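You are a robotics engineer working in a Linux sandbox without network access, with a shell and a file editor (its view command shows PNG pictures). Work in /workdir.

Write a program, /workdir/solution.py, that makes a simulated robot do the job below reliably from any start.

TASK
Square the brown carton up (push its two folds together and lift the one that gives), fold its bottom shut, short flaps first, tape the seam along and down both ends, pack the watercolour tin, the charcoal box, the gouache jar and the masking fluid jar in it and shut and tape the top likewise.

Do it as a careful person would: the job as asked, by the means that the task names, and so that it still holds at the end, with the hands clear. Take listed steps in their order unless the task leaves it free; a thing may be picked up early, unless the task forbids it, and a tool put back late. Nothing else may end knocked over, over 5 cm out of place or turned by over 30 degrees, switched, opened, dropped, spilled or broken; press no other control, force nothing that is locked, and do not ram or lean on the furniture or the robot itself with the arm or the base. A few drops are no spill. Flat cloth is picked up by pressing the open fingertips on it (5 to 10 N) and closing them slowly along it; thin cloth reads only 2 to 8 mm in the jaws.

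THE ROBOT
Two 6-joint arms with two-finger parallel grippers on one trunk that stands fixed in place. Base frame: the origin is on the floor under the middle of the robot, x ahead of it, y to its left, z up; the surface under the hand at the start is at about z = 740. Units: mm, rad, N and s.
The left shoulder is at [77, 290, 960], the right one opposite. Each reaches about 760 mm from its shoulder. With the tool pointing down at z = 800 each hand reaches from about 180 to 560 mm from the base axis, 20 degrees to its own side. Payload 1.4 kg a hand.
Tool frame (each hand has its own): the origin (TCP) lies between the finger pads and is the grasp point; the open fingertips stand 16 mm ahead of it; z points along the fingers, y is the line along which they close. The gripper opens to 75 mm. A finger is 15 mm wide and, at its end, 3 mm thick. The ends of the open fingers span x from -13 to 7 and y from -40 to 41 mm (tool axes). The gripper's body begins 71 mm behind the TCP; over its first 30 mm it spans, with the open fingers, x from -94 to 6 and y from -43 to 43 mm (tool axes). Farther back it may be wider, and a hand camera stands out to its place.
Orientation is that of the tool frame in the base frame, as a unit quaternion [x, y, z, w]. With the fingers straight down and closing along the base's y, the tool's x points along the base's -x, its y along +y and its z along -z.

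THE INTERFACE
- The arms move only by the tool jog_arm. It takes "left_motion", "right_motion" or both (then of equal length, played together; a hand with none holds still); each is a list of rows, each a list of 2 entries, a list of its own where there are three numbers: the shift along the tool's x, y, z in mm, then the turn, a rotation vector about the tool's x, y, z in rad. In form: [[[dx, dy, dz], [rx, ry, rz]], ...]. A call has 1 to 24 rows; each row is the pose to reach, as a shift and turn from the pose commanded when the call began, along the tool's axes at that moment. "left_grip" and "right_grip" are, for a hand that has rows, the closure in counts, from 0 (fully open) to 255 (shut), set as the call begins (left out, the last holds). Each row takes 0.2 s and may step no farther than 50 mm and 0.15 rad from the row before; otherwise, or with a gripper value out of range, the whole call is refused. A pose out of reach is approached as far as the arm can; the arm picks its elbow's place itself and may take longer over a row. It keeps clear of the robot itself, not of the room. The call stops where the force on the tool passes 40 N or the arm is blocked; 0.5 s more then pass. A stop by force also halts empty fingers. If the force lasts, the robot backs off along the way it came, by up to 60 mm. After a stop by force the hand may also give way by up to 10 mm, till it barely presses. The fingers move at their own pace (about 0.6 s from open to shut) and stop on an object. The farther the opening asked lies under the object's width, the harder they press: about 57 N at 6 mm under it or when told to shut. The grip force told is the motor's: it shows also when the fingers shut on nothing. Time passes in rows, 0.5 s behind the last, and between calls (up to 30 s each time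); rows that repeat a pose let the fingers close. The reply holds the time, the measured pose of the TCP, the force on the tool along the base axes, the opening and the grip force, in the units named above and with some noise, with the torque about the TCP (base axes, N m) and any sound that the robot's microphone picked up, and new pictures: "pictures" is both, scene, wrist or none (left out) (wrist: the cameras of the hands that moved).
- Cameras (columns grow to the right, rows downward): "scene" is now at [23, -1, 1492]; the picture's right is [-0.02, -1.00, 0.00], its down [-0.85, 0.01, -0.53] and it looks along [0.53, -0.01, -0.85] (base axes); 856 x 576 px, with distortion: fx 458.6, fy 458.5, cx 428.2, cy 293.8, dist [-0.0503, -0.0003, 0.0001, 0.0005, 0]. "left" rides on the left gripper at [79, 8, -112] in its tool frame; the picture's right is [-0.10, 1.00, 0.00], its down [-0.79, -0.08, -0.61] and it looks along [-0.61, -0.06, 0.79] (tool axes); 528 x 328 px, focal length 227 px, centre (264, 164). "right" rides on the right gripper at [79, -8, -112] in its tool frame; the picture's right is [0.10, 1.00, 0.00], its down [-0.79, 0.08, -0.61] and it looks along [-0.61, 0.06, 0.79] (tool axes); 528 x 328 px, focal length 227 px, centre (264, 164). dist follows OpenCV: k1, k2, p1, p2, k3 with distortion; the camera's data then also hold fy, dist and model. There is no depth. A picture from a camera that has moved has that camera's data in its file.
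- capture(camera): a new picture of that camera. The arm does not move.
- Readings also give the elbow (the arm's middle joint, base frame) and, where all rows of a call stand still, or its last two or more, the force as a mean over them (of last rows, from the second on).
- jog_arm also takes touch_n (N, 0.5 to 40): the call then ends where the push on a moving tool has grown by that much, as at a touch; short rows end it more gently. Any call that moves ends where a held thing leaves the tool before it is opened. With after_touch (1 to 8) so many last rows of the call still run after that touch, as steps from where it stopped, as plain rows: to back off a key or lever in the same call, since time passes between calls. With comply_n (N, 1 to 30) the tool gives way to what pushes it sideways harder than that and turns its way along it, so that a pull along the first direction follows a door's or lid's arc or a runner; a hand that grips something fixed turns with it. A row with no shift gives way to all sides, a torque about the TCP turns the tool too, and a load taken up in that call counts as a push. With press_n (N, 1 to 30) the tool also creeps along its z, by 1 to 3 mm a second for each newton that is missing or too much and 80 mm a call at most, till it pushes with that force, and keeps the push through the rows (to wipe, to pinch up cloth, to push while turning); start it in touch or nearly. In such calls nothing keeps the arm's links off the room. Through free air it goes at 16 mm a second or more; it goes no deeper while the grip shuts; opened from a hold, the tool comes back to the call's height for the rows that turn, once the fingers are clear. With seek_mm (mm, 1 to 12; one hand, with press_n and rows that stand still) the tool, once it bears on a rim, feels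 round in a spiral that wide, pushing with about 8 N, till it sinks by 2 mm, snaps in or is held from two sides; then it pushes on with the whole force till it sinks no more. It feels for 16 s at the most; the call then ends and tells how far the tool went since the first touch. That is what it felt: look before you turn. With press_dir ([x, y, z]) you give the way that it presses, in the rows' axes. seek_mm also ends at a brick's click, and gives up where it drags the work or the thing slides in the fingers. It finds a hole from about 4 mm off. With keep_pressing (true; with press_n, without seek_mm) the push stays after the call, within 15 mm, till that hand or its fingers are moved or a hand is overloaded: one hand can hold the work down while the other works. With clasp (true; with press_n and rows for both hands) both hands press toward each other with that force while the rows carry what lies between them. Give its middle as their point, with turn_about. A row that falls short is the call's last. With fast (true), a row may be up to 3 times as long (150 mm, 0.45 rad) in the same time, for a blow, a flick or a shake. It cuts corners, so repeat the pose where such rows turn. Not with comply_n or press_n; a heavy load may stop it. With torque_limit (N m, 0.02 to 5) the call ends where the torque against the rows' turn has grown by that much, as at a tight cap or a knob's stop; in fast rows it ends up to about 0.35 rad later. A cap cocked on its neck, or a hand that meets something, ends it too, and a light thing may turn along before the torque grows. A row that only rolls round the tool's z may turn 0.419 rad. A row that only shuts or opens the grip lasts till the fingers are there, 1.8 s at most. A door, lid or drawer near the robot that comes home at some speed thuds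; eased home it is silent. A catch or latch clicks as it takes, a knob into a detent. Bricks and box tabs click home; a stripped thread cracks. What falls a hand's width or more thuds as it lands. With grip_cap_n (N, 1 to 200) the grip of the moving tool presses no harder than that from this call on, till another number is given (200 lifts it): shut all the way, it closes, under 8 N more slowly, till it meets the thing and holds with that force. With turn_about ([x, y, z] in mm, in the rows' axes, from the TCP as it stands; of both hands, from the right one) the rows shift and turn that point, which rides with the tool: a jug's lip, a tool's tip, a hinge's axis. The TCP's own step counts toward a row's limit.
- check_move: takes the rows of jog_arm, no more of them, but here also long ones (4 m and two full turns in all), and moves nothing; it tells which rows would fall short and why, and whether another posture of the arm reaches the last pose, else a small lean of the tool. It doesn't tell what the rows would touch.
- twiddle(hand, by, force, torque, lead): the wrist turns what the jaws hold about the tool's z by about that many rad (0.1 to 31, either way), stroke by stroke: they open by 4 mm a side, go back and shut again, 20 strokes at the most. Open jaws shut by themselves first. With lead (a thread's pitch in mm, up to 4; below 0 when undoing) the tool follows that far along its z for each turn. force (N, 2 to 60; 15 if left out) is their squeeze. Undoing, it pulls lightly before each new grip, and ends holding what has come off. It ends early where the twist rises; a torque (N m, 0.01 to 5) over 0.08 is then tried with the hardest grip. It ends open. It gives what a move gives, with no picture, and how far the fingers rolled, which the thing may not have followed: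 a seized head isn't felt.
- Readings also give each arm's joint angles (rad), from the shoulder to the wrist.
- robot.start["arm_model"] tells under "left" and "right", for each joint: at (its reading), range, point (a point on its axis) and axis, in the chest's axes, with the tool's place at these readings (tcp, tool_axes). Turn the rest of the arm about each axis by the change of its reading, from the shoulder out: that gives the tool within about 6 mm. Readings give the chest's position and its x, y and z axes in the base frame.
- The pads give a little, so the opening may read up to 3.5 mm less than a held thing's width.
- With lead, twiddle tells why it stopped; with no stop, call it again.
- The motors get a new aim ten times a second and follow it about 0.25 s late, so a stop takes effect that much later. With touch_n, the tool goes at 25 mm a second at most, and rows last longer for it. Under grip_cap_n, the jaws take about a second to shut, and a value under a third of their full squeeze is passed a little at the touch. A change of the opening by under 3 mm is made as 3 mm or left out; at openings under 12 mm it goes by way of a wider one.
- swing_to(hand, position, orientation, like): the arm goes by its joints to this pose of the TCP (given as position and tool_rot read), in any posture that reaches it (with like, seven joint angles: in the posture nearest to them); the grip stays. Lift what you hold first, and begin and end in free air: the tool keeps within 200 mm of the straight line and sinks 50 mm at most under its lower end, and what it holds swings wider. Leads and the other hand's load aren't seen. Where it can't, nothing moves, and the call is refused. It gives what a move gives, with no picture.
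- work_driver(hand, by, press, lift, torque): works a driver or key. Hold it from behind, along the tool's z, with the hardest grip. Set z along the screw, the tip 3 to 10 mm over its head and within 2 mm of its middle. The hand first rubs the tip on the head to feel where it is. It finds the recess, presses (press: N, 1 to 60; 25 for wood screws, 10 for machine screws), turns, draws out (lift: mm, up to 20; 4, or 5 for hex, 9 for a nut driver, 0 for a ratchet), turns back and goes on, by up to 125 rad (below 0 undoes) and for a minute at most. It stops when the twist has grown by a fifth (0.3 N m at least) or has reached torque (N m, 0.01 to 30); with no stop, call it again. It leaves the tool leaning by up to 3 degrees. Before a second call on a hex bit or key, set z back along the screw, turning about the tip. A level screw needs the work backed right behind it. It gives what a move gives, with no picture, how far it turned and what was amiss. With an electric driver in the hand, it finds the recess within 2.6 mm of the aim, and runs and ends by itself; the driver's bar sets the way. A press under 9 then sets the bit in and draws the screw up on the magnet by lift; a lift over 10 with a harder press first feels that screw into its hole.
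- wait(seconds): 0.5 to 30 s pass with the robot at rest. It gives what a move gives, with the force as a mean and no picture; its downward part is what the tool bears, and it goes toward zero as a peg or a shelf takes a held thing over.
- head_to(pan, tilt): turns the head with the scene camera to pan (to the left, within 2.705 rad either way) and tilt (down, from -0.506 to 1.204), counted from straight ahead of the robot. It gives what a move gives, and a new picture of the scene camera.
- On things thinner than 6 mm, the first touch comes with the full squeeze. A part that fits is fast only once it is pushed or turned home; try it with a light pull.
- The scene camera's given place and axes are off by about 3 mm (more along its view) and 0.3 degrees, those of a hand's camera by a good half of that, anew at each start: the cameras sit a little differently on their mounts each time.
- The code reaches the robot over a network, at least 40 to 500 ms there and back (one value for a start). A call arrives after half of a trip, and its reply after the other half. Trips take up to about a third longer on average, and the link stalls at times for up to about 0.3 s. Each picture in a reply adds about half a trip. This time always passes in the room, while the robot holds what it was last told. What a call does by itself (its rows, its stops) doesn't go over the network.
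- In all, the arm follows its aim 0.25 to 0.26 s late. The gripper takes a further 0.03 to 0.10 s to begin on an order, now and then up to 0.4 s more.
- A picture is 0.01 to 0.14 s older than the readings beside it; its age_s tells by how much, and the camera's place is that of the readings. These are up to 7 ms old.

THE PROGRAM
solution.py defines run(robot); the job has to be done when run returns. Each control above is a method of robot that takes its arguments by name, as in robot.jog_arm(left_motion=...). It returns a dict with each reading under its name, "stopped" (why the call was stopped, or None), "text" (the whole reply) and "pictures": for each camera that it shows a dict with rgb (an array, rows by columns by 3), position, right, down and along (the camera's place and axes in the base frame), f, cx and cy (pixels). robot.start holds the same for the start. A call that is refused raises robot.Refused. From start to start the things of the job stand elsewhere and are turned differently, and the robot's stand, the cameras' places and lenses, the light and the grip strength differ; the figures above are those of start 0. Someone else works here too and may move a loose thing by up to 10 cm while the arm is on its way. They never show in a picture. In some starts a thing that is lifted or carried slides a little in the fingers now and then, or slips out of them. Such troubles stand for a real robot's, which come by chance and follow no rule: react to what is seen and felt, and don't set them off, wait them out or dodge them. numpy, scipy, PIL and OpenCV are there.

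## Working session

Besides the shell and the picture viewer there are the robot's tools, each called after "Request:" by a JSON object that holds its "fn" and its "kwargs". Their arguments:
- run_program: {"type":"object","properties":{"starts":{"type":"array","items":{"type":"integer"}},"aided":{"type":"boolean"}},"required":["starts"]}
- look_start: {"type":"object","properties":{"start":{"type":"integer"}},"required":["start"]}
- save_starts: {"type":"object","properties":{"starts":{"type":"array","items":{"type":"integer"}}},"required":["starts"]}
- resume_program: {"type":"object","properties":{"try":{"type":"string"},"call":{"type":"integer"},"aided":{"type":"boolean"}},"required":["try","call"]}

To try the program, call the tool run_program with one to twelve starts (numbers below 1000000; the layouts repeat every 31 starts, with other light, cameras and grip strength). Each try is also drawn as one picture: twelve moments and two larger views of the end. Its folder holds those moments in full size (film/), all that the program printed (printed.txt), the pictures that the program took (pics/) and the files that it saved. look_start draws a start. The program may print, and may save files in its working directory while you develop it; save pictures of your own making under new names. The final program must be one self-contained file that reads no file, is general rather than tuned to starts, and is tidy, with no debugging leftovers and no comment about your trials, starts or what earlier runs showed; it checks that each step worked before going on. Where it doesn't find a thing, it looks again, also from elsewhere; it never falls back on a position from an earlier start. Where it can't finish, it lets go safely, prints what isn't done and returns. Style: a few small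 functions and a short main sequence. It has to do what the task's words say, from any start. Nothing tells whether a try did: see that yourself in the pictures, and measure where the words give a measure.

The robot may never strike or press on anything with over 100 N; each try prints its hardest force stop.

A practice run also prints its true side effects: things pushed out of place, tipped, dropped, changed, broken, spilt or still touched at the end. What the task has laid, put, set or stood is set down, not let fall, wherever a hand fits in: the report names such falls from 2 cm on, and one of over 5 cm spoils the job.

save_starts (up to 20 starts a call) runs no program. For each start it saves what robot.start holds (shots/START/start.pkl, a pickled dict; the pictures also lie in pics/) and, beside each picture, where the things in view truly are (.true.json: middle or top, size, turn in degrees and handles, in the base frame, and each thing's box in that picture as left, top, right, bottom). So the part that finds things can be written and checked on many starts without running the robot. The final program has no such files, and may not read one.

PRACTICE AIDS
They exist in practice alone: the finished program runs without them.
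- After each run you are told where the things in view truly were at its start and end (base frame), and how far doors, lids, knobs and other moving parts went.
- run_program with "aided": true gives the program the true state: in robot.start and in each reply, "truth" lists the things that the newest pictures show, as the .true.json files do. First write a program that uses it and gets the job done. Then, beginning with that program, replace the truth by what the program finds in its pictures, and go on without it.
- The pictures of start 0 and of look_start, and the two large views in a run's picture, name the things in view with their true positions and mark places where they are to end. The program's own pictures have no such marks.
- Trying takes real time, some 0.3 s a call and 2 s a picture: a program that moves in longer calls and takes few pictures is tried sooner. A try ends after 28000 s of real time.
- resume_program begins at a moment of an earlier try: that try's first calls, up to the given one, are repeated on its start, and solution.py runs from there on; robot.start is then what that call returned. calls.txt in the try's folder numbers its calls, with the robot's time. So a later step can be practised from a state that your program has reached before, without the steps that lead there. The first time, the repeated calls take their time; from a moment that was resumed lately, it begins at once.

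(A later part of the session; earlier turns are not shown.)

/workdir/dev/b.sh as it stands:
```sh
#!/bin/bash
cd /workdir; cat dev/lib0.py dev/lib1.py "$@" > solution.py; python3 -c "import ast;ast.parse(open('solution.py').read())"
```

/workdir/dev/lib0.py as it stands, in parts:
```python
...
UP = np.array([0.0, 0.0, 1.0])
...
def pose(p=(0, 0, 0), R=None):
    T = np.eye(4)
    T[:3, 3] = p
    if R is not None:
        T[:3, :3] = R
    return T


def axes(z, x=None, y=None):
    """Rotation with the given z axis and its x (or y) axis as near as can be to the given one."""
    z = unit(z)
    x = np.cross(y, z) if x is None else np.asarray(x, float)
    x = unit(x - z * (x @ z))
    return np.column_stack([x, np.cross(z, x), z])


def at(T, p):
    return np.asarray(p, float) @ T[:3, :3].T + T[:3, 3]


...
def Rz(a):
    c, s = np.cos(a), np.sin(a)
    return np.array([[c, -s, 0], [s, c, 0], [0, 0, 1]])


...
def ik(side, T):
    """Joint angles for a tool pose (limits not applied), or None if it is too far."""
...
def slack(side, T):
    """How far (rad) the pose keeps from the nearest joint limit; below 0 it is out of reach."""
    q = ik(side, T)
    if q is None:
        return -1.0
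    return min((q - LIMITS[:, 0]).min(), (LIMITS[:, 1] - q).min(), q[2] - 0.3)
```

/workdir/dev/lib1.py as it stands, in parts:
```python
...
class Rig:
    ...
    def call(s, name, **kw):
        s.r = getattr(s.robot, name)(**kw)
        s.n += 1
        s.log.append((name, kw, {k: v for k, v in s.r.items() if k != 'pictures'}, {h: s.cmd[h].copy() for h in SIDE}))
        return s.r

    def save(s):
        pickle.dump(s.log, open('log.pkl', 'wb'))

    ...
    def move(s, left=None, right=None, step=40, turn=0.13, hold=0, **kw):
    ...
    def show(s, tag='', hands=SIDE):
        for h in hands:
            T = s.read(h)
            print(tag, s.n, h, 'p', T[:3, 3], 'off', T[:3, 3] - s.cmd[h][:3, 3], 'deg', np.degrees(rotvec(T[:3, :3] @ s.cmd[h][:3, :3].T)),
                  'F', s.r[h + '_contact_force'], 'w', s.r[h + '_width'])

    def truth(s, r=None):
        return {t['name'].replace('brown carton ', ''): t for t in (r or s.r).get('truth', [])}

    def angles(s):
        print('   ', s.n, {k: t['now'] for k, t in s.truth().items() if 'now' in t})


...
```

Request:
{"fn": "run_program", "kwargs": {"starts": [13], "aided": true}}

```text
start 13: the program ran to its end; ended at 47 s after 14 calls; force stops 0; side effects: none; picture: runs/005_start13/film.png
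truly, at the start (base frame, mm): watercolour tin middle [296.0, -10.0, 751.0], turned 78.0 degrees; brown carton inside top [337.0, -180.0, 813.0], turned -90.0 degrees; charcoal box middle [373.0, 98.0, 753.0], turned -140.0 degrees; gouache jar middle [426.0, -14.0, 761.0], turned 150.0 degrees; masking fluid jar middle [534.0, 46.0, 761.0], turned -113.0 degrees; brown carton back wall middle [382.0, -320.0, 751.0], turned to 178.0 degrees (shut 90.0, open 0.0); brown carton back bottom flap middle [296.0, -320.0, 751.0], turned to 0.0 degrees (shut 90.0, open 0.0); brown carton back top flap middle [468.0, -320.0, 751.0], turned to 0.0 degrees (shut 90.0, open 0.0); brown carton front bottom flap middle [296.0, -180.0, 742.0], turned to 0.0 degrees (shut 90.0, open 0.0); brown carton left wall middle [382.0, -150.0, 748.0], turned to 2.0 degrees (shut 90.0, open 0.0); brown carton left bottom flap middle [300.0, -150.0, 748.0], turned to 0.0 degrees (shut 90.0, open 0.0); brown carton front top flap middle [468.0, -180.0, 742.0], turned to 0.0 degrees (shut 90.0, open 0.0); brown carton left top flap middle [464.0, -150.0, 748.0], turned to 0.0 degrees (shut 90.0, open 0.0); red tape gun middle [416.0, -566.0, 769.0], turned 10.0 degrees; carton leaflet middle [716.0, -250.0, 873.0], turned -90.0 degrees
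truly, at the end (base frame, mm): watercolour tin middle [296.0, -10.0, 751.0], turned 78.0 degrees; brown carton inside top [337.0, -180.0, 813.0], turned -90.0 degrees; charcoal box middle [373.0, 98.0, 753.0], turned -140.0 degrees; gouache jar middle [426.0, -14.0, 761.0], turned 150.0 degrees; masking fluid jar middle [534.0, 46.0, 761.0], turned -113.0 degrees; carton leaflet middle [716.0, -250.0, 873.0], turned -90.0 degrees; brown carton back top flap middle [468.0, -320.0, 751.0], turned to 0.0 degrees (shut 90.0, open 0.0); brown carton front top flap middle [468.0, -180.0, 742.0], turned to 0.0 degrees (shut 90.0, open 0.0); brown carton left top flap middle [464.0, -150.0, 748.0], turned to 0.0 degrees (shut 90.0, open 0.0); brown carton back wall middle [382.0, -320.0, 751.0], turned to 178.0 degrees (shut 90.0, open 0.0); brown carton left wall middle [382.0, -150.0, 748.0], turned to 2.0 degrees (shut 90.0, open 0.0); brown carton back bottom flap middle [296.0, -320.0, 751.0], turned to 0.0 degrees (shut 90.0, open 0.0); brown carton front bottom flap middle [296.0, -180.0, 742.0], turned to 0.0 degrees (shut 90.0, open 0.0); red tape gun middle [415.0, -566.0, 769.0], turned 10.0 degrees; brown carton left bottom flap middle [300.0, -150.0, 748.0], turned to 0.0 degrees (shut 90.0, open 0.0)
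truly, parts that move: brown carton back wall turns from 90 (shut) to 0 (open) degrees: 178 at the start, 178 to 178 on the way, 178 at the end; brown carton back bottom flap turns from 90 (shut) to 0 (open) degrees: 0 at the start, 0 to 0 on the way, 0 at the end; brown carton back top flap turns from 90 (shut) to 0 (open) degrees: 0 at the start, 0 to 0 on the way, 0 at the end; brown carton front bottom flap turns from 90 (shut) to 0 (open) degrees: 0 at the start, 0 to 0 on the way, 0 at the end; brown carton left wall turns from 90 (shut) to 0 (open) degrees: 2 at the start, 2 to 2 on the way, 2 at the end; brown carton left bottom flap turns from 90 (shut) to 0 (open) degrees: 0 at the start, 0 to 0 on the way, 0 at the end; brown carton front top flap turns from 90 (shut) to 0 (open) degrees: 0 at the start, 0 to 0 on the way, 0 at the end; brown carton left top flap turns from 90 (shut) to 0 (open) degrees: 0 at the start, 0 to 0 on the way, 0 at the end
(180, 80) 3 right p [ 515.6 -508.1  857.4] off [ 1.36 -0.5  11.39] deg [ 0.6  -1.62 -0.91] F [-2.3, -0.4, 1.3] w 75.0
(90, 55) 5 right p [ 510.8 -517.4  828.9] off [ -1.67   2.27 -10.76] deg [0.01 1.8  0.61] F [2.6, -1.5, 0.1] w 75.0
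(130, 55) 6 right p [ 505.5 -526.4  846.2] off [1.12 1.7  6.54] deg [-0.92 -0.51 -0.15] F [-3.3, 2.9, 0.4] w 75.0
(240, 55) 7 right p [ 505.1 -549.4  832.4] off [-1.05 -4.78 -7.32] deg [-0.43  0.49 -1.04] F [1.7, -1.1, 0.2] w 75.0
none 50 55
(100, 50) 9 right p [ 422.2 -522.8  838.2] off [ 4.44  1.16 -7.52] deg [0.53 0.21 0.85] F [1.7, -0.8, 0.0] w 75.0
(180, 80) 10 right p [ 354.9 -569.1  839.5] off [-1.84  0.94 -8.72] deg [ 1.42  0.58 -0.96] F [2.4, -1.9, 0.1] w 75.0
(100, 50) 11 right p [ 338.7 -568.2  832. ] off [-0.18  2.09 -6.06] deg [0.9  1.57 0.7 ] F [1.8, -1.9, -0.1] w 75.0
(250, 55) 12 right p [ 420.  -575.   862.8] off [-1.29 -0.53  6.17] deg [-0.01 -0.92 -0.91] F [-3.2, 2.1, 0.5] w 75.0
```

```bash
cd /workdir; ls runs/005_start13 runs/005_start13/pics; cat > dev/sheet.py <<'E'
import sys,glob,os
from PIL import Image,ImageDraw
# usage: sheet.py out cols scale crop(l,t,r,b or -) files...
out,cols,sc,crop=sys.argv[1],int(sys.argv[2]),float(sys.argv[3]),sys.argv[4]
ims=[]
for f in sys.argv[5:]:
    im=Image.open(f).convert('RGB')
    if crop!='-' and not ('scene' not in f and 'film' not in f and im.size[0]==528 and crop.startswith('s')): im=im.crop(tuple(map(int,crop.lstrip('s').split(','))))
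    im=im.resize((int(im.size[0]*sc),int(im.size[1]*sc)),Image.LANCZOS)
    d=ImageDraw.Draw(im); d.rectangle((0,0,90,12),fill='black'); d.text((1,0),os.path.basename(f)[:-4],fill='yellow'); ims.append(im)
w=max(i.size[0] for i in ims);h=max(i.size[1] for i in ims)
W=Image.new('RGB',(w*min(cols,len(ims)),h*((len(ims)+cols-1)//cols)))
for i,im in enumerate(ims): W.paste(im,(i%cols*w,i//cols*h))
W.save(out)
E
python3 dev/sheet.py dev/a.png 2 1.8 20,0,508,240 runs/005_start13/pics/00[3-7]_right.png; python3 dev/sheet.py dev/b.png 2 1.8 20,0,508,240 runs/005_start13/pics/009_right.png runs/005_start13/pics/01[0-2]_right.png
```

```text
runs/005_start13:
calls.txt
film
film.png
log.pkl
pics
printed.txt
solution.py

runs/005_start13/pics:
000_left.json
000_left.png
000_right.json
000_right.png
000_scene.json
000_scene.png
003_right.json
003_right.png
007_right.json
007_right.png
008_right.json
008_right.png
009_right.json
009_right.png
013_right.json
013_right.png
014_right.json
014_right.png
016_right.json
016_right.png
017_right.json
017_right.png
020_right.json
020_right.pngTraceback (most recent call last):
  File "/workdir/dev/sheet.py", line 7, in <module>
    im=Image.open(f).convert('RGB')
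       ~~~~~~~~~~^^^
    fp = builtins.open(filename, "rb")
FileNotFoundError: [Errno 2] No such file or directory: 'runs/005_start13/pics/01[0-2]_right.png'
```

View /workdir/dev/a.png

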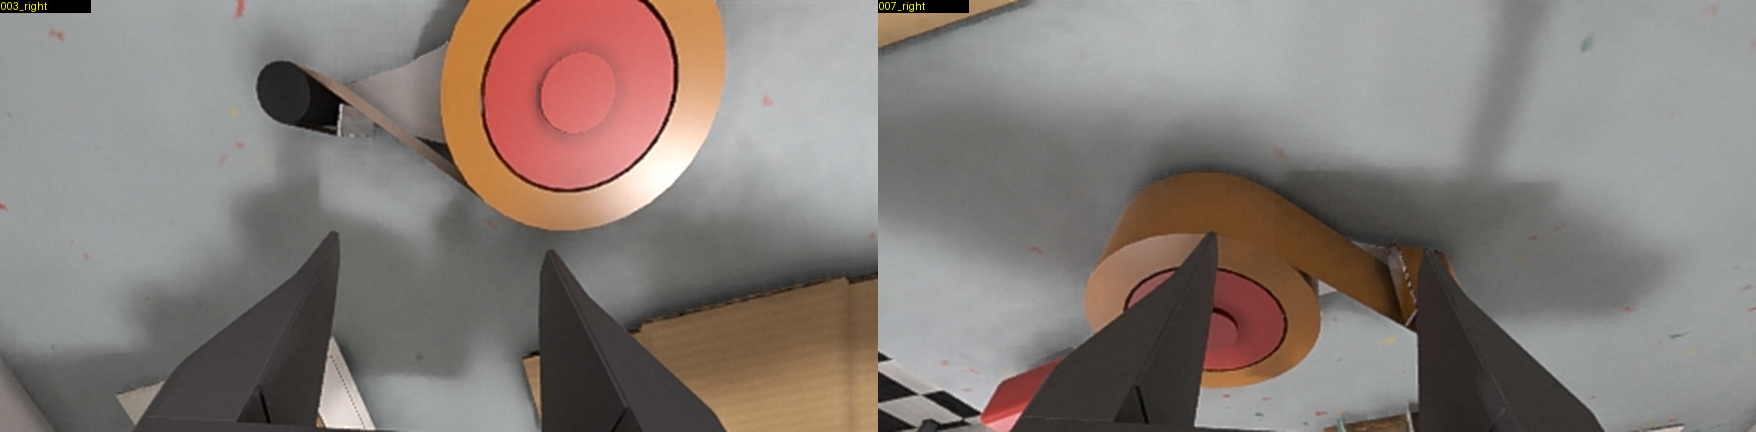

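View /workdir/dev/b.png

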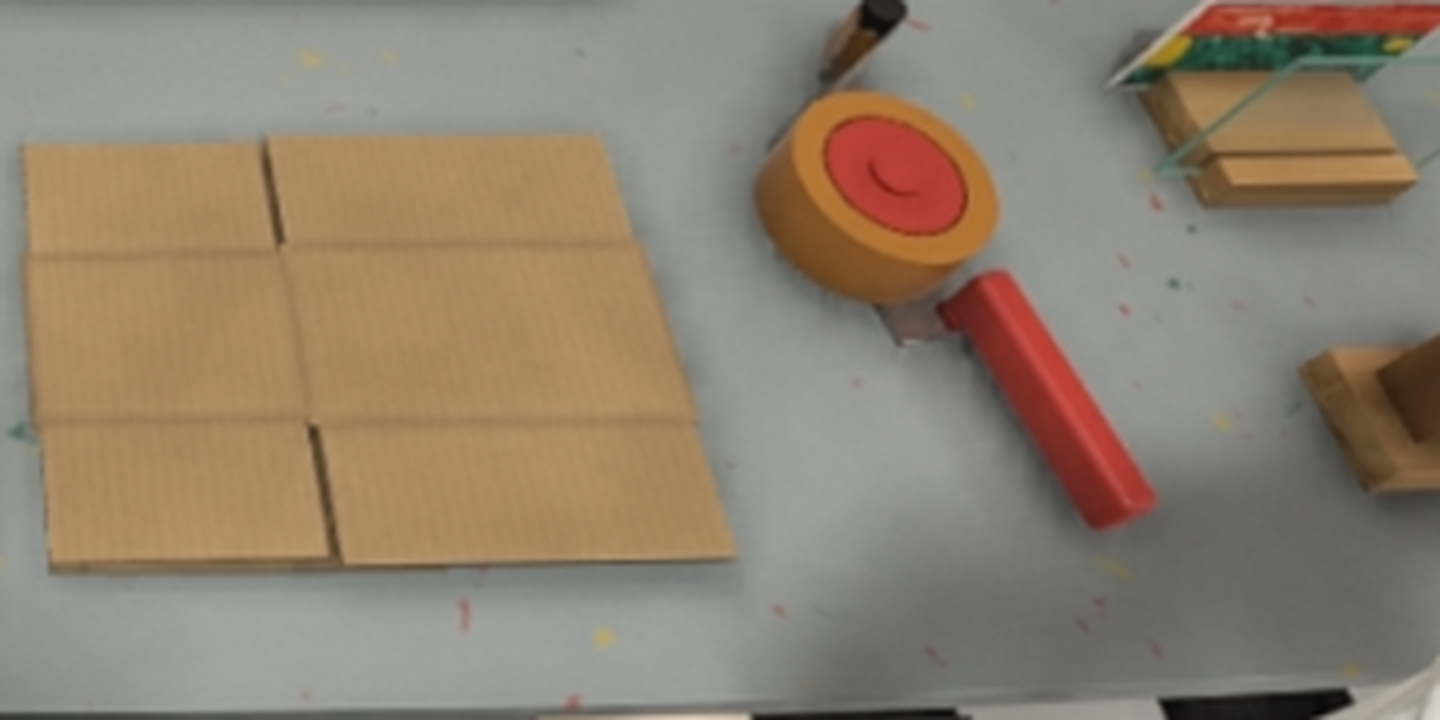

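```bash
cd /workdir; cat runs/005_start13/calls.txt | tr '\n' ';'; P=runs/005_start13/pics; python3 dev/sheet.py dev/b.png 2 1.6 20,0,508,240 $P/008_right.png $P/009_right.png $P/013_right.png $P/014_right.png $P/016_right.png $P/017_right.png
```

```text
1 1.1 s swing_to;2 2.2 s swing_to;3 5.3 s jog_arm;4 10.7 s jog_arm;5 11.7 s jog_arm;6 14.0 s jog_arm;7 18.9 s jog_arm;8 24.4 s jog_arm;9 25.2 s jog_arm;10 30.1 s jog_arm;11 35.0 s jog_arm;12 40.5 s jog_arm;13 42.9 s jog_arm;14 47.0 s jog_arm;
```

View /workdir/dev/b.png

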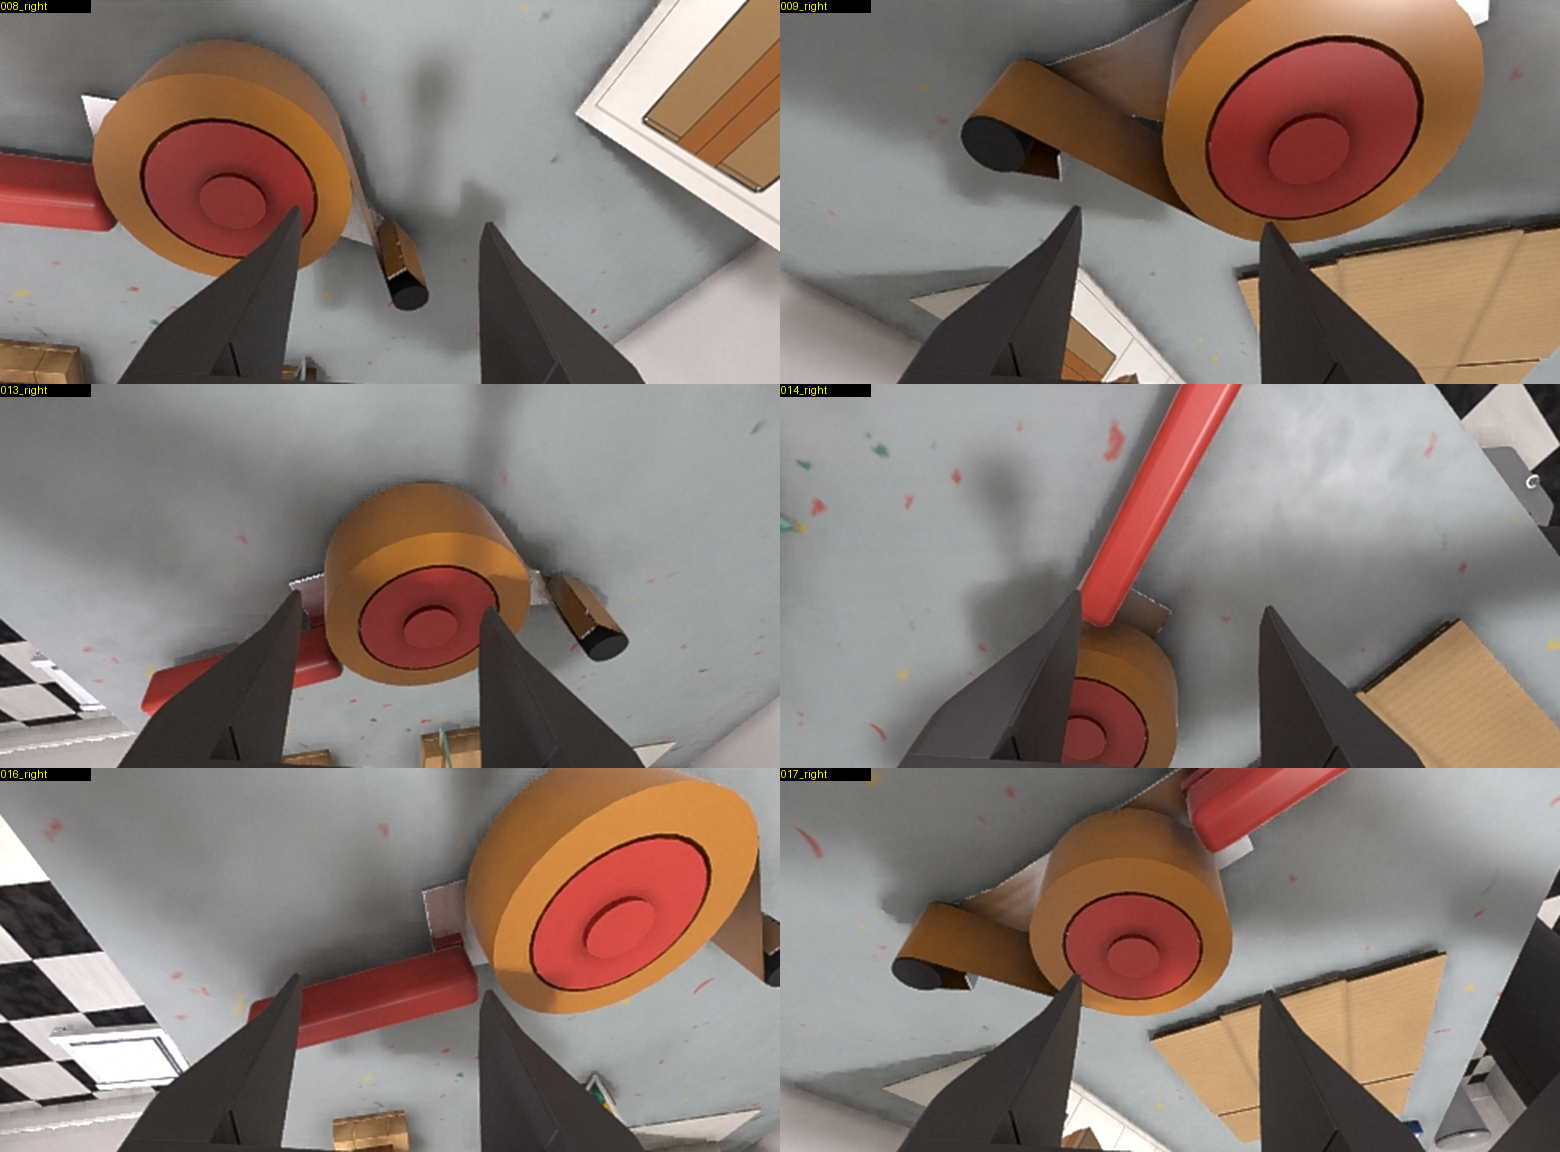

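```bash
cd /workdir; cat > dev/ut.py <<'E'
import sys,json,pickle,glob,os; sys.path.insert(0,'/workdir/dev')
from lib0 import *
from PIL import Image,ImageDraw
np.set_printoptions(precision=2,suppress=True,linewidth=200)
def load(f):
    f=f[:-4] if f.endswith('.png') else f
    c=json.load(open(f+'.json')); c={k:(np.array(v) if isinstance(v,list) else v) for k,v in c.items()}
    c['rgb']=np.array(Image.open(f+'.png').convert('RGB')); return c
def project(c,P):
    d=np.asarray(P,float)-c['position']; z=d@c['along']; x=d@c['right']/z; y=d@c['down']/z
    if 'dist' in c:
        k1,k2,p1,p2,k3=c['dist']; r=x*x+y*y; g=1+r*(k1+r*(k2+r*k3))
        x,y=x*g+2*p1*x*y+p2*(r+2*x*x),y*g+p1*(r+2*y*y)+2*p2*x*y
    return np.stack([c['cx']+c['f']*x,c['cy']+c.get('fy',c['f'])*y],-1)
def ortho(c,T,xr,yr,res):
    xs=np.arange(xr[0],xr[1],res);ys=np.arange(yr[1],yr[0],-res)
    X,Y=np.meshgrid(xs,ys);uv=project(c,at(T,np.stack([X,Y,0*X],-1))).astype(np.float32)
    return cv2.remap(c['rgb'],uv[...,0]-.5,uv[...,1]-.5,cv2.INTER_CUBIC)
def grid(im,xr,yr,res,st=20):
    im=Image.fromarray(im);d=ImageDraw.Draw(im,'RGBA')
    for x in range(int(np.ceil(xr[0]/st))*st,xr[1],st):
        d.line(((x-xr[0])/res,0,(x-xr[0])/res,9999),fill=(0,255,255,70)); d.text(((x-xr[0])/res+1,0),str(x),fill='yellow')
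    for y in range(int(np.ceil(yr[0]/st))*st,yr[1],st):
        d.line((0,(yr[1]-y)/res,9999,(yr[1]-y)/res),fill=(0,255,255,70)); d.text((0,(yr[1]-y)/res),str(y),fill='yellow')
    return np.array(im)
E
python3 - <<'E'
import sys; sys.path.insert(0,'/workdir/dev')
from ut import *
xr,yr,res=(-170,190),(-80,80),0.4
out=[]
for f,z in [('runs/004_start13/pics/005_scene',795),('runs/004_start13/pics/005_scene',783),('runs/005_start13/pics/003_right',795),('runs/005_start13/pics/017_right',795)]:
    out.append(grid(ortho(load(f),pose([416,-566,z],Rz(np.radians(10))),xr,yr,res),xr,yr,res))
Image.fromarray(np.vstack([np.hstack(out[:2]),np.hstack(out[2:])])).save('dev/a.png')
E
```

```text
(no output)
```

View /workdir/dev/a.png

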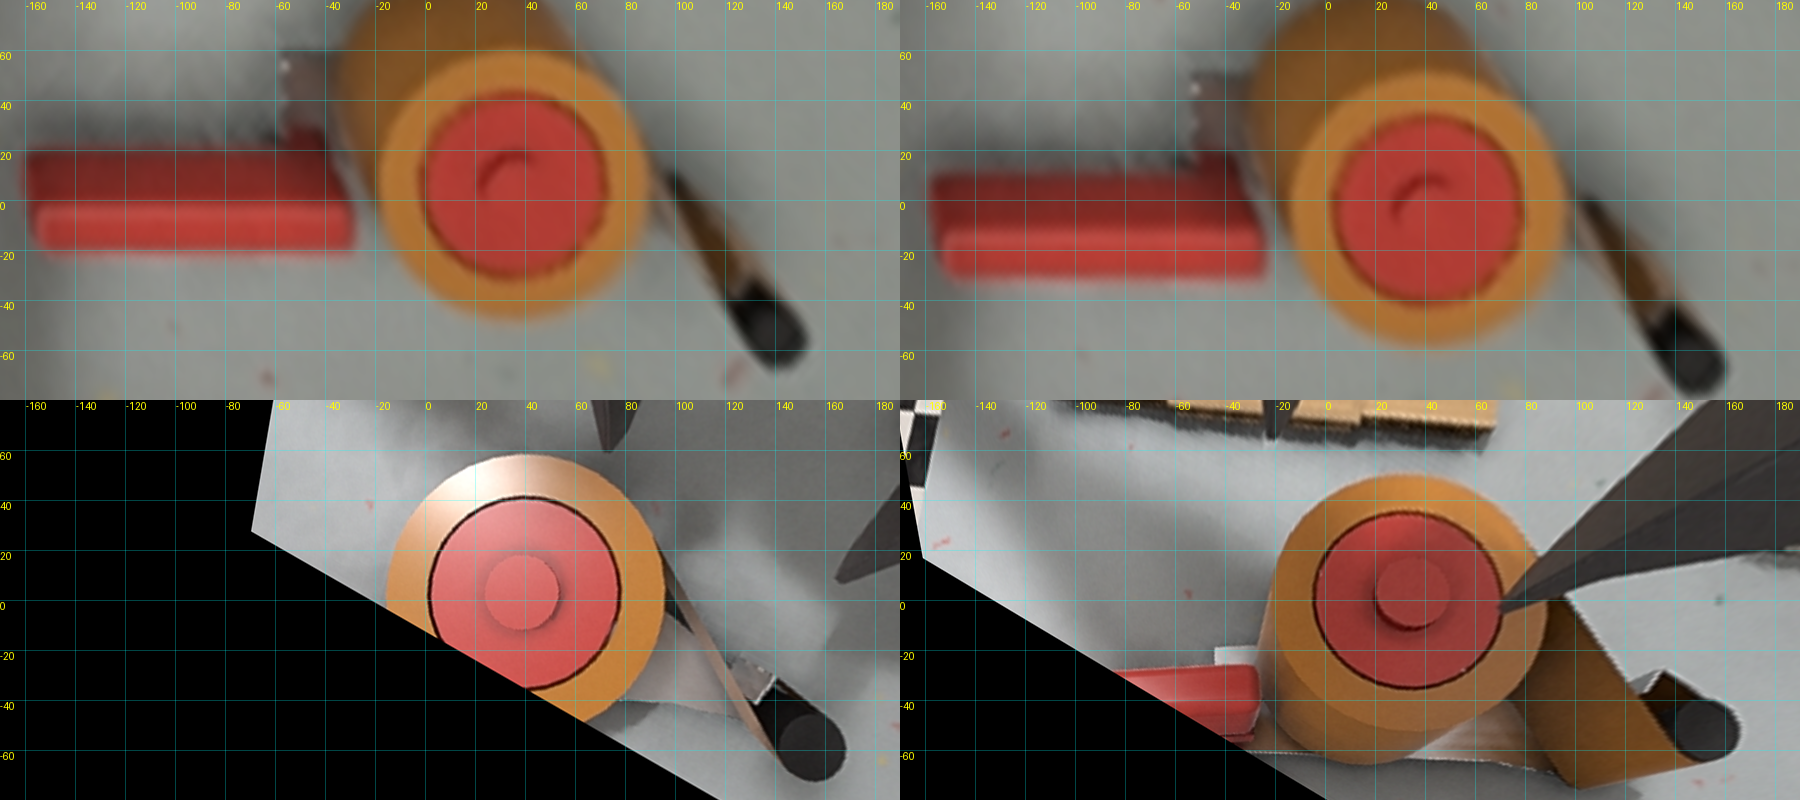

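```bash
cd /workdir
cat > dev/e2.py <<'E'

def run(robot):
    g = Rig(robot)
    t = g.truth()['inside']
    yaw=np.radians(t['yaw']); a=-np.array([np.cos(yaw),np.sin(yaw),0]); b=np.array([-np.sin(yaw),np.cos(yaw),0])
    O=np.array([*t['top'][:2],740.])+45*b
    def tip(p,R): return pose(p-16*R[:,2],R)
    def tilt(al): return axes(a*np.sin(np.radians(al))-UP*np.cos(np.radians(al)),-b)
    RL,RR=tilt(-35),tilt(45)
    g.move(left=tip(O+125*a+120*UP,RL),right=tip(O-270*a+120*UP,RR),left_grip=255,right_grip=255,hold=1)
    g.move(left=tip(O+120*a+25*UP,RL),right=tip(O-265*a+25*UP,RR),hold=1,pictures='both'); g.show()
    for dz in (10,0,-6,-12):
        g.move(left=tip(O+120*a+dz*UP,RL),right=tip(O-265*a+dz*UP,RR),hold=1); g.show(dz)
    g.move(left=tip(O+103*a-8*UP,RL),right=tip(O-245*a-8*UP,RR),step=8,hold=1,pictures='both'); g.show(); g.angles()
    g.move(right=tip(O-232*a-8*UP,RR),step=5,hold=1,pictures='both'); g.show(); g.angles()
    g.move(right=tip(O-222*a+10*UP,RR),step=5,hold=1,pictures='scene'); g.show(); g.angles()
    for an in (30,50,70,90):
        c,s=np.cos(np.radians(an)),np.sin(np.radians(an))
        g.move(right=tip(O-100*a+118*(-c*a+s*UP)+3*(-s*a-c*UP),RR),step=12,hold=1,pictures='scene'); g.show(an); g.angles()
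    g.move(right=tip(O-230*a+130*UP,RR),step=20,hold=3,pictures='scene'); g.angles()
    g.call('wait',seconds=5); g.call('capture',camera='scene'); g.angles()
    g.save()
E
dev/b.sh dev/e2.py
```

```text
(no output)
```

Request:
{"fn": "run_program", "kwargs": {"starts": [19], "aided": true}}

```text
start 19: the program ran to its end; ended at 32 s after 16 calls; force stops 0; side effects: none; picture: runs/006_start19/film.png
truly, at the start (base frame, mm): watercolour tin middle [357.0, 89.0, 751.0], turned 148.0 degrees; brown carton inside top [434.0, -102.0, 813.0], turned -86.0 degrees; charcoal box middle [297.0, 224.0, 753.0], turned -111.0 degrees; gouache jar middle [463.0, 161.0, 761.0], turned -18.0 degrees; masking fluid jar middle [540.0, 230.0, 761.0], turned 96.0 degrees; brown carton front bottom flap middle [392.0, -105.0, 742.0], turned to 0.0 degrees (shut 90.0, open 0.0); brown carton left bottom flap middle [394.0, -75.0, 748.0], turned to 0.0 degrees (shut 90.0, open 0.0); brown carton back bottom flap middle [403.0, -244.0, 751.0], turned to 0.0 degrees (shut 90.0, open 0.0); brown carton left wall middle [476.0, -68.0, 748.0], turned to 2.0 degrees (shut 90.0, open 0.0); brown carton back wall middle [489.0, -238.0, 751.0], turned to 178.0 degrees (shut 90.0, open 0.0); brown carton left top flap middle [558.0, -62.0, 748.0], turned to 0.0 degrees (shut 90.0, open 0.0); brown carton front top flap middle [564.0, -92.0, 742.0], turned to 0.0 degrees (shut 90.0, open 0.0); brown carton back top flap middle [575.0, -231.0, 751.0], turned to 0.0 degrees (shut 90.0, open 0.0); red tape gun middle [408.0, -454.0, 769.0], turned 0.0 degrees; carton leaflet middle [738.0, -195.0, 873.0], turned -80.0 degrees
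truly, at the end (base frame, mm): brown carton middle [482.0, -77.0, 742.0], turned -89.0 degrees; watercolour tin middle [357.0, 89.0, 751.0], turned 148.0 degrees; brown carton inside top [438.0, -77.0, 813.0], turned -89.0 degrees; charcoal box middle [297.0, 224.0, 753.0], turned -111.0 degrees; gouache jar middle [463.0, 161.0, 761.0], turned -18.0 degrees; masking fluid jar middle [540.0, 230.0, 761.0], turned 96.0 degrees; brown carton left wall middle [482.0, -47.0, 748.0], turned to 2.0 degrees (shut 90.0, open 0.0); brown carton left bottom flap middle [399.0, -48.0, 748.0], turned to 0.0 degrees (shut 90.0, open 0.0); brown carton right wall middle [486.0, -247.0, 744.0], turned to 2.0 degrees (shut 90.0, open 0.0); brown carton back wall middle [485.0, -216.0, 751.0], turned to 178.0 degrees (shut 90.0, open 0.0); brown carton right bottom flap middle [403.0, -248.0, 744.0], turned to 0.0 degrees (shut 90.0, open 0.0); brown carton back bottom flap middle [399.0, -218.0, 751.0], turned to 0.0 degrees (shut 90.0, open 0.0); brown carton front bottom flap middle [396.0, -78.0, 742.0], turned to -0.0 degrees (shut 90.0, open 0.0); brown carton left top flap middle [564.0, -45.0, 748.0], turned to 0.0 degrees (shut 90.0, open 0.0); brown carton right top flap middle [568.0, -245.0, 744.0], turned to 0.0 degrees (shut 90.0, open 0.0); brown carton back top flap middle [571.0, -215.0, 751.0], turned to 0.0 degrees (shut 90.0, open 0.0)
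truly, parts that move: brown carton front bottom flap turns from 90 (shut) to 0 (open) degrees: 0 at the start, 0 to 0 on the way, -0 at the end; brown carton left bottom flap turns from 90 (shut) to 0 (open) degrees: 0 at the start, 0 to 0 on the way, 0 at the end; brown carton back bottom flap turns from 90 (shut) to 0 (open) degrees: 0 at the start, 0 to 0 on the way, 0 at the end; brown carton left wall turns from 90 (shut) to 0 (open) degrees: 2 at the start, 2 to 2 on the way, 2 at the end; brown carton back wall turns from 90 (shut) to 0 (open) degrees: 178 at the start, 178 to 178 on the way, 178 at the end; brown carton left top flap turns from 90 (shut) to 0 (open) degrees: 0 at the start, 0 to 0 on the way, 0 at the end; brown carton front top flap turns from 90 (shut) to 0 (open) degrees: 0 at the start, 0 to 0 on the way, -0 at the end; brown carton back top flap turns from 90 (shut) to 0 (open) degrees: 0 at the start, 0 to 0 on the way, 0 at the end
 off [-35.77  23.31   0.09] deg [-7.81  1.26 -0.5 ] F [2.4, -1.8, -0.1] w 0.0
    9 {'right wall': 2.0, 'right bottom flap': 0.0, 'back wall': 178.0, 'back bottom flap': 0.0, 'back top flap': 0.0, 'left wall': 2.0, 'left bottom flap': 0.0, 'left top flap': 0.0, 'front bottom flap': -0.0}
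30 10 left p [447.8  99.9 760.1] off [-23.27  86.86  14.99] deg [ 5.57  0.03 -0.7 ] F [-2.0, 0.1, 1.2] w 0.0
30 10 right p [ 463.2 -286.3  801.6] off [-30.69  27.04  -6.12] deg [-8.27 -0.12 -0.2 ] F [3.1, -1.1, -1.6] w 0.0
    10 {'right wall': 2.0, 'back wall': 178.0, 'right bottom flap': 0.0, 'back bottom flap': 0.0, 'back top flap': 0.0, 'left wall': 2.0, 'left bottom flap': 0.0, 'front bottom flap': -0.0, 'left top flap': 0.0}
50 11 left p [447.8  99.8 760.2] off [-23.27  86.76  15.09] deg [ 5.57  0.03 -0.7 ] F [-2.0, 1.6, 0.3] w 0.0
50 11 right p [ 462.5 -255.7  830.8] off [-29.61  32.16  -8.98] deg [-8.27 -0.12 -0.2 ] F [3.3, -1.4, 0.1] w 0.0
    11 {'right wall': 2.0, 'back wall': 178.0, 'right bottom flap': 0.0, 'back bottom flap': 0.0, 'back top flap': 0.0, 'left wall': 2.0, 'left bottom flap': 0.0, 'front bottom flap': -0.0, 'left top flap': 0.0}
70 12 left p [447.9  99.7 760.2] off [-23.17  86.66  15.09] deg [ 5.57  0.03 -0.7 ] F [-2.6, 0.5, 0.5] w 0.0
70 12 right p [ 457.3 -218.7  848.2] off [-32.37  34.28 -12.97] deg [-8.27  0.86 -0.16] F [3.7, -1.0, -0.5] w 0.0
    12 {'back wall': 178.0, 'right wall': 2.0, 'back bottom flap': 0.0, 'right bottom flap': 0.0, 'back top flap': 0.0, 'left wall': 2.0, 'left bottom flap': 0.0, 'front bottom flap': -0.0, 'left top flap': 0.0, 'front top flap': -0.0}
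90 13 left p [447.9  99.6 760.1] off [-23.17  86.56  14.99] deg [ 5.57  0.03 -0.7 ] F [-1.0, 1.5, 1.0] w 0.0
90 13 right p [ 454.1 -177.6  850.6] off [-32.76  35.3  -18.71] deg [-8.52  0.79 -0.31] F [3.2, -0.2, -1.6] w 0.0
    13 {'back wall': 178.0, 'back bottom flap': 0.0, 'right wall': 2.0, 'right bottom flap': 0.0, 'left wall': 2.0, 'back top flap': 0.0, 'left bottom flap': 0.0, 'front bottom flap': -0.0, 'left top flap': 0.0, 'front top flap': -0.0}
    14 {'left wall': 2.0, 'left bottom flap': 0.0, 'right wall': 2.0, 'back wall': 178.0, 'right bottom flap': 0.0, 'back bottom flap': 0.0, 'front bottom flap': -0.0, 'left top flap': 0.0, 'back top flap': 0.0}
    16 {'left wall': 2.0, 'left bottom flap': 0.0, 'right wall': 2.0, 'back wall': 178.0, 'right bottom flap': 0.0, 'back bottom flap': 0.0, 'front bottom flap': -0.0, 'left top flap': 0.0, 'back top flap': 0.0}
```

```bash
cd /workdir; python3 - <<'E'
import sys; sys.path.insert(0,'/workdir/dev')
from ut import *
L=pickle.load(open('runs/006_start19/log.pkl','rb'))
st=pickle.load(open('shots/19/start.pkl','rb'))
print(st['left_position'],st['right_position'])
for i,(n,kw,r,cmd) in enumerate(L[:4]):
    print(i+1,n,len(kw.get('left_motion',[])),list(r.keys()) if i==0 else '')
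    if i<2: print(r['text'])
    for h,s in (('left',1),('right',-1)): print(h,cmd[h][:3,3],r[h+'_position'],ik(s,cmd[h]),slack(s,cmd[h]))
E
```

```text
[314.0, 537.8, 951.5] [304.2, -130.5, 950.3]
1 jog_arm 15 ['stopped', 'text', 'clock', 'left_position', 'left_tool_rot', 'left_contact_force', 'left_moment', 'left_width', 'left_grip_force', 'left_joint angles', 'left_elbow', 'right_position', 'right_tool_rot', 'right_contact_force', 'right_moment', 'right_width', 'right_grip_force', 'right_joint angles', 'right_elbow', 'right hand out of reach, approached as far as the arm can', "left joints allow a turn about the tool's z of", "right joints allow a turn about the tool's z of", 'chest position', 'chest axes', 'head pan, tilt', 'truth']
clock: 3.1
left_position: [442.0, 111.2, 883.3]
left_tool_rot: [-0.02, 0.969, -0.246, 0.006]
left_contact_force: [-1.8, 0.4, -0.8]
left_moment: [0.07, 0.0, -0.08]
left_width: 0.0
left_grip_force: 38.9
left_joint angles: [0.25, 0.656, 0.0, 1.422, 0.906, 1.096, 0.328]
left_elbow: [236.1, 255.1, 1168.9]
right_position: [467.2, -341.7, 884.6]
right_tool_rot: [-0.026, 0.952, 0.305, -0.003]
right_contact_force: [-4.5, 1.5, -0.2]
right_moment: [-0.05, 0.0, -0.02]
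right_width: 0.0
right_grip_force: 38.3
right_joint angles: [-0.29, 0.979, 0.0, 0.888, 1.497, 0.99, -0.414]
right_elbow: [288.8, -368.2, 1107.0]
right hand out of reach, approached as far as the arm can: row 12 (row 12: joint 4 at its end (1 is at the shoulder); short by 8.0 mm and 0.017 rad)
left joints allow a turn about the tool's z of: [2.443, -1.745]
right joints allow a turn about the tool's z of: [2.618, -1.571]
chest position: [-0.0, -0.1, 960.0]
chest axes: [[1.0, 0.0, 0.0], [0.0, 1.0, 0.0001], [0.0, -0.0001, 1.0]]
head pan, tilt: [-0.084, 1.15]
left [469.53  34.99 873.11] [442.0, 111.2, 883.3] [0.36 0.81 1.24 0.8  1.02 0.51] 0.7319127702418385
right [ 498.51 -379.49  871.31] [467.2, -341.7, 884.6] None -1.0
2 jog_arm 4 
clock: 4.6
left_position: [448.6, 109.3, 794.4]
left_tool_rot: [-0.027, 0.968, -0.251, 0.01]
left_contact_force: [0.1, -0.3, 0.8]
left_moment: [0.03, 0.01, 0.0]
left_width: 0.0
left_grip_force: 38.7
left_joint angles: [0.246, 0.81, 0.0, 1.541, 0.62, 1.091, 0.344]
left_elbow: [264.8, 248.2, 1142.1]
right_position: [467.6, -345.8, 797.3]
right_tool_rot: [-0.029, 0.949, 0.313, -0.01]
right_contact_force: [1.3, 0.1, -0.7]
right_moment: [-0.07, 0.04, 0.01]
right_width: 0.0
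right_grip_force: 39.1
right_joint angles: [-0.302, 1.112, 0.0, 1.0, 1.286, 0.981, -0.44]
right_elbow: [305.0, -376.0, 1077.2]
left joints allow a turn about the tool's z of: [2.443, -1.745]
right joints allow a turn about the tool's z of: [2.618, -1.571]
chest position: [-0.0, -0.0, 960.0]
chest axes: [[1.0, 0.0, 0.0], [0.0, 1.0, 0.0], [0.0, 0.0, 1.0]]
head pan, tilt: [-0.084, 1.15]
left [469.88  30.   778.11] [448.6, 109.3, 794.4] [0.37 0.97 1.35 0.53 1.02 0.52] 0.9892155559693113
right [ 498.17 -374.5   776.31] [467.6, -345.8, 797.3] None -1.0
3 jog_arm 2 
left [469.88  30.   763.11] [450.8, 110.3, 781.4] [0.37 1.   1.36 0.49 1.02 0.52] 0.9892155559693113
right [ 498.17 -374.5   761.31] [467.2, -347.1, 783.3] None -1.0
4 jog_arm 2 
left [469.88  30.   753.11] [451.6, 110.3, 772.5] [0.37 1.03 1.36 0.47 1.02 0.52] 0.9892155559693113
right [ 498.17 -374.5   751.31] [464.6, -347.4, 770.3] None -1.0
```

```bash
cd /workdir; python3 - <<'E'
import sys; sys.path.insert(0,'/workdir/dev')
from ut import *
xr,yr,res=(-480,760),(100,900),3.6
T=pose([0,0,740],np.array([[0,1,0],[-1,0,0],[0,0,1.]]))
out=[]
for s in range(31):
    im=grid(ortho(load(f'shots/{s}/pics/000_scene'),T,xr,yr,res),xr,yr,res,200)
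    cv2.putText(im,str(s),(5,215),0,0.7,(255,0,255),2); out.append(im)
out+= [0*out[0]]*4
Image.fromarray(np.vstack([np.hstack(out[i:i+5]) for i in range(0,35,5)])).save('dev/a.png')
E
```

```text
(no output)
```

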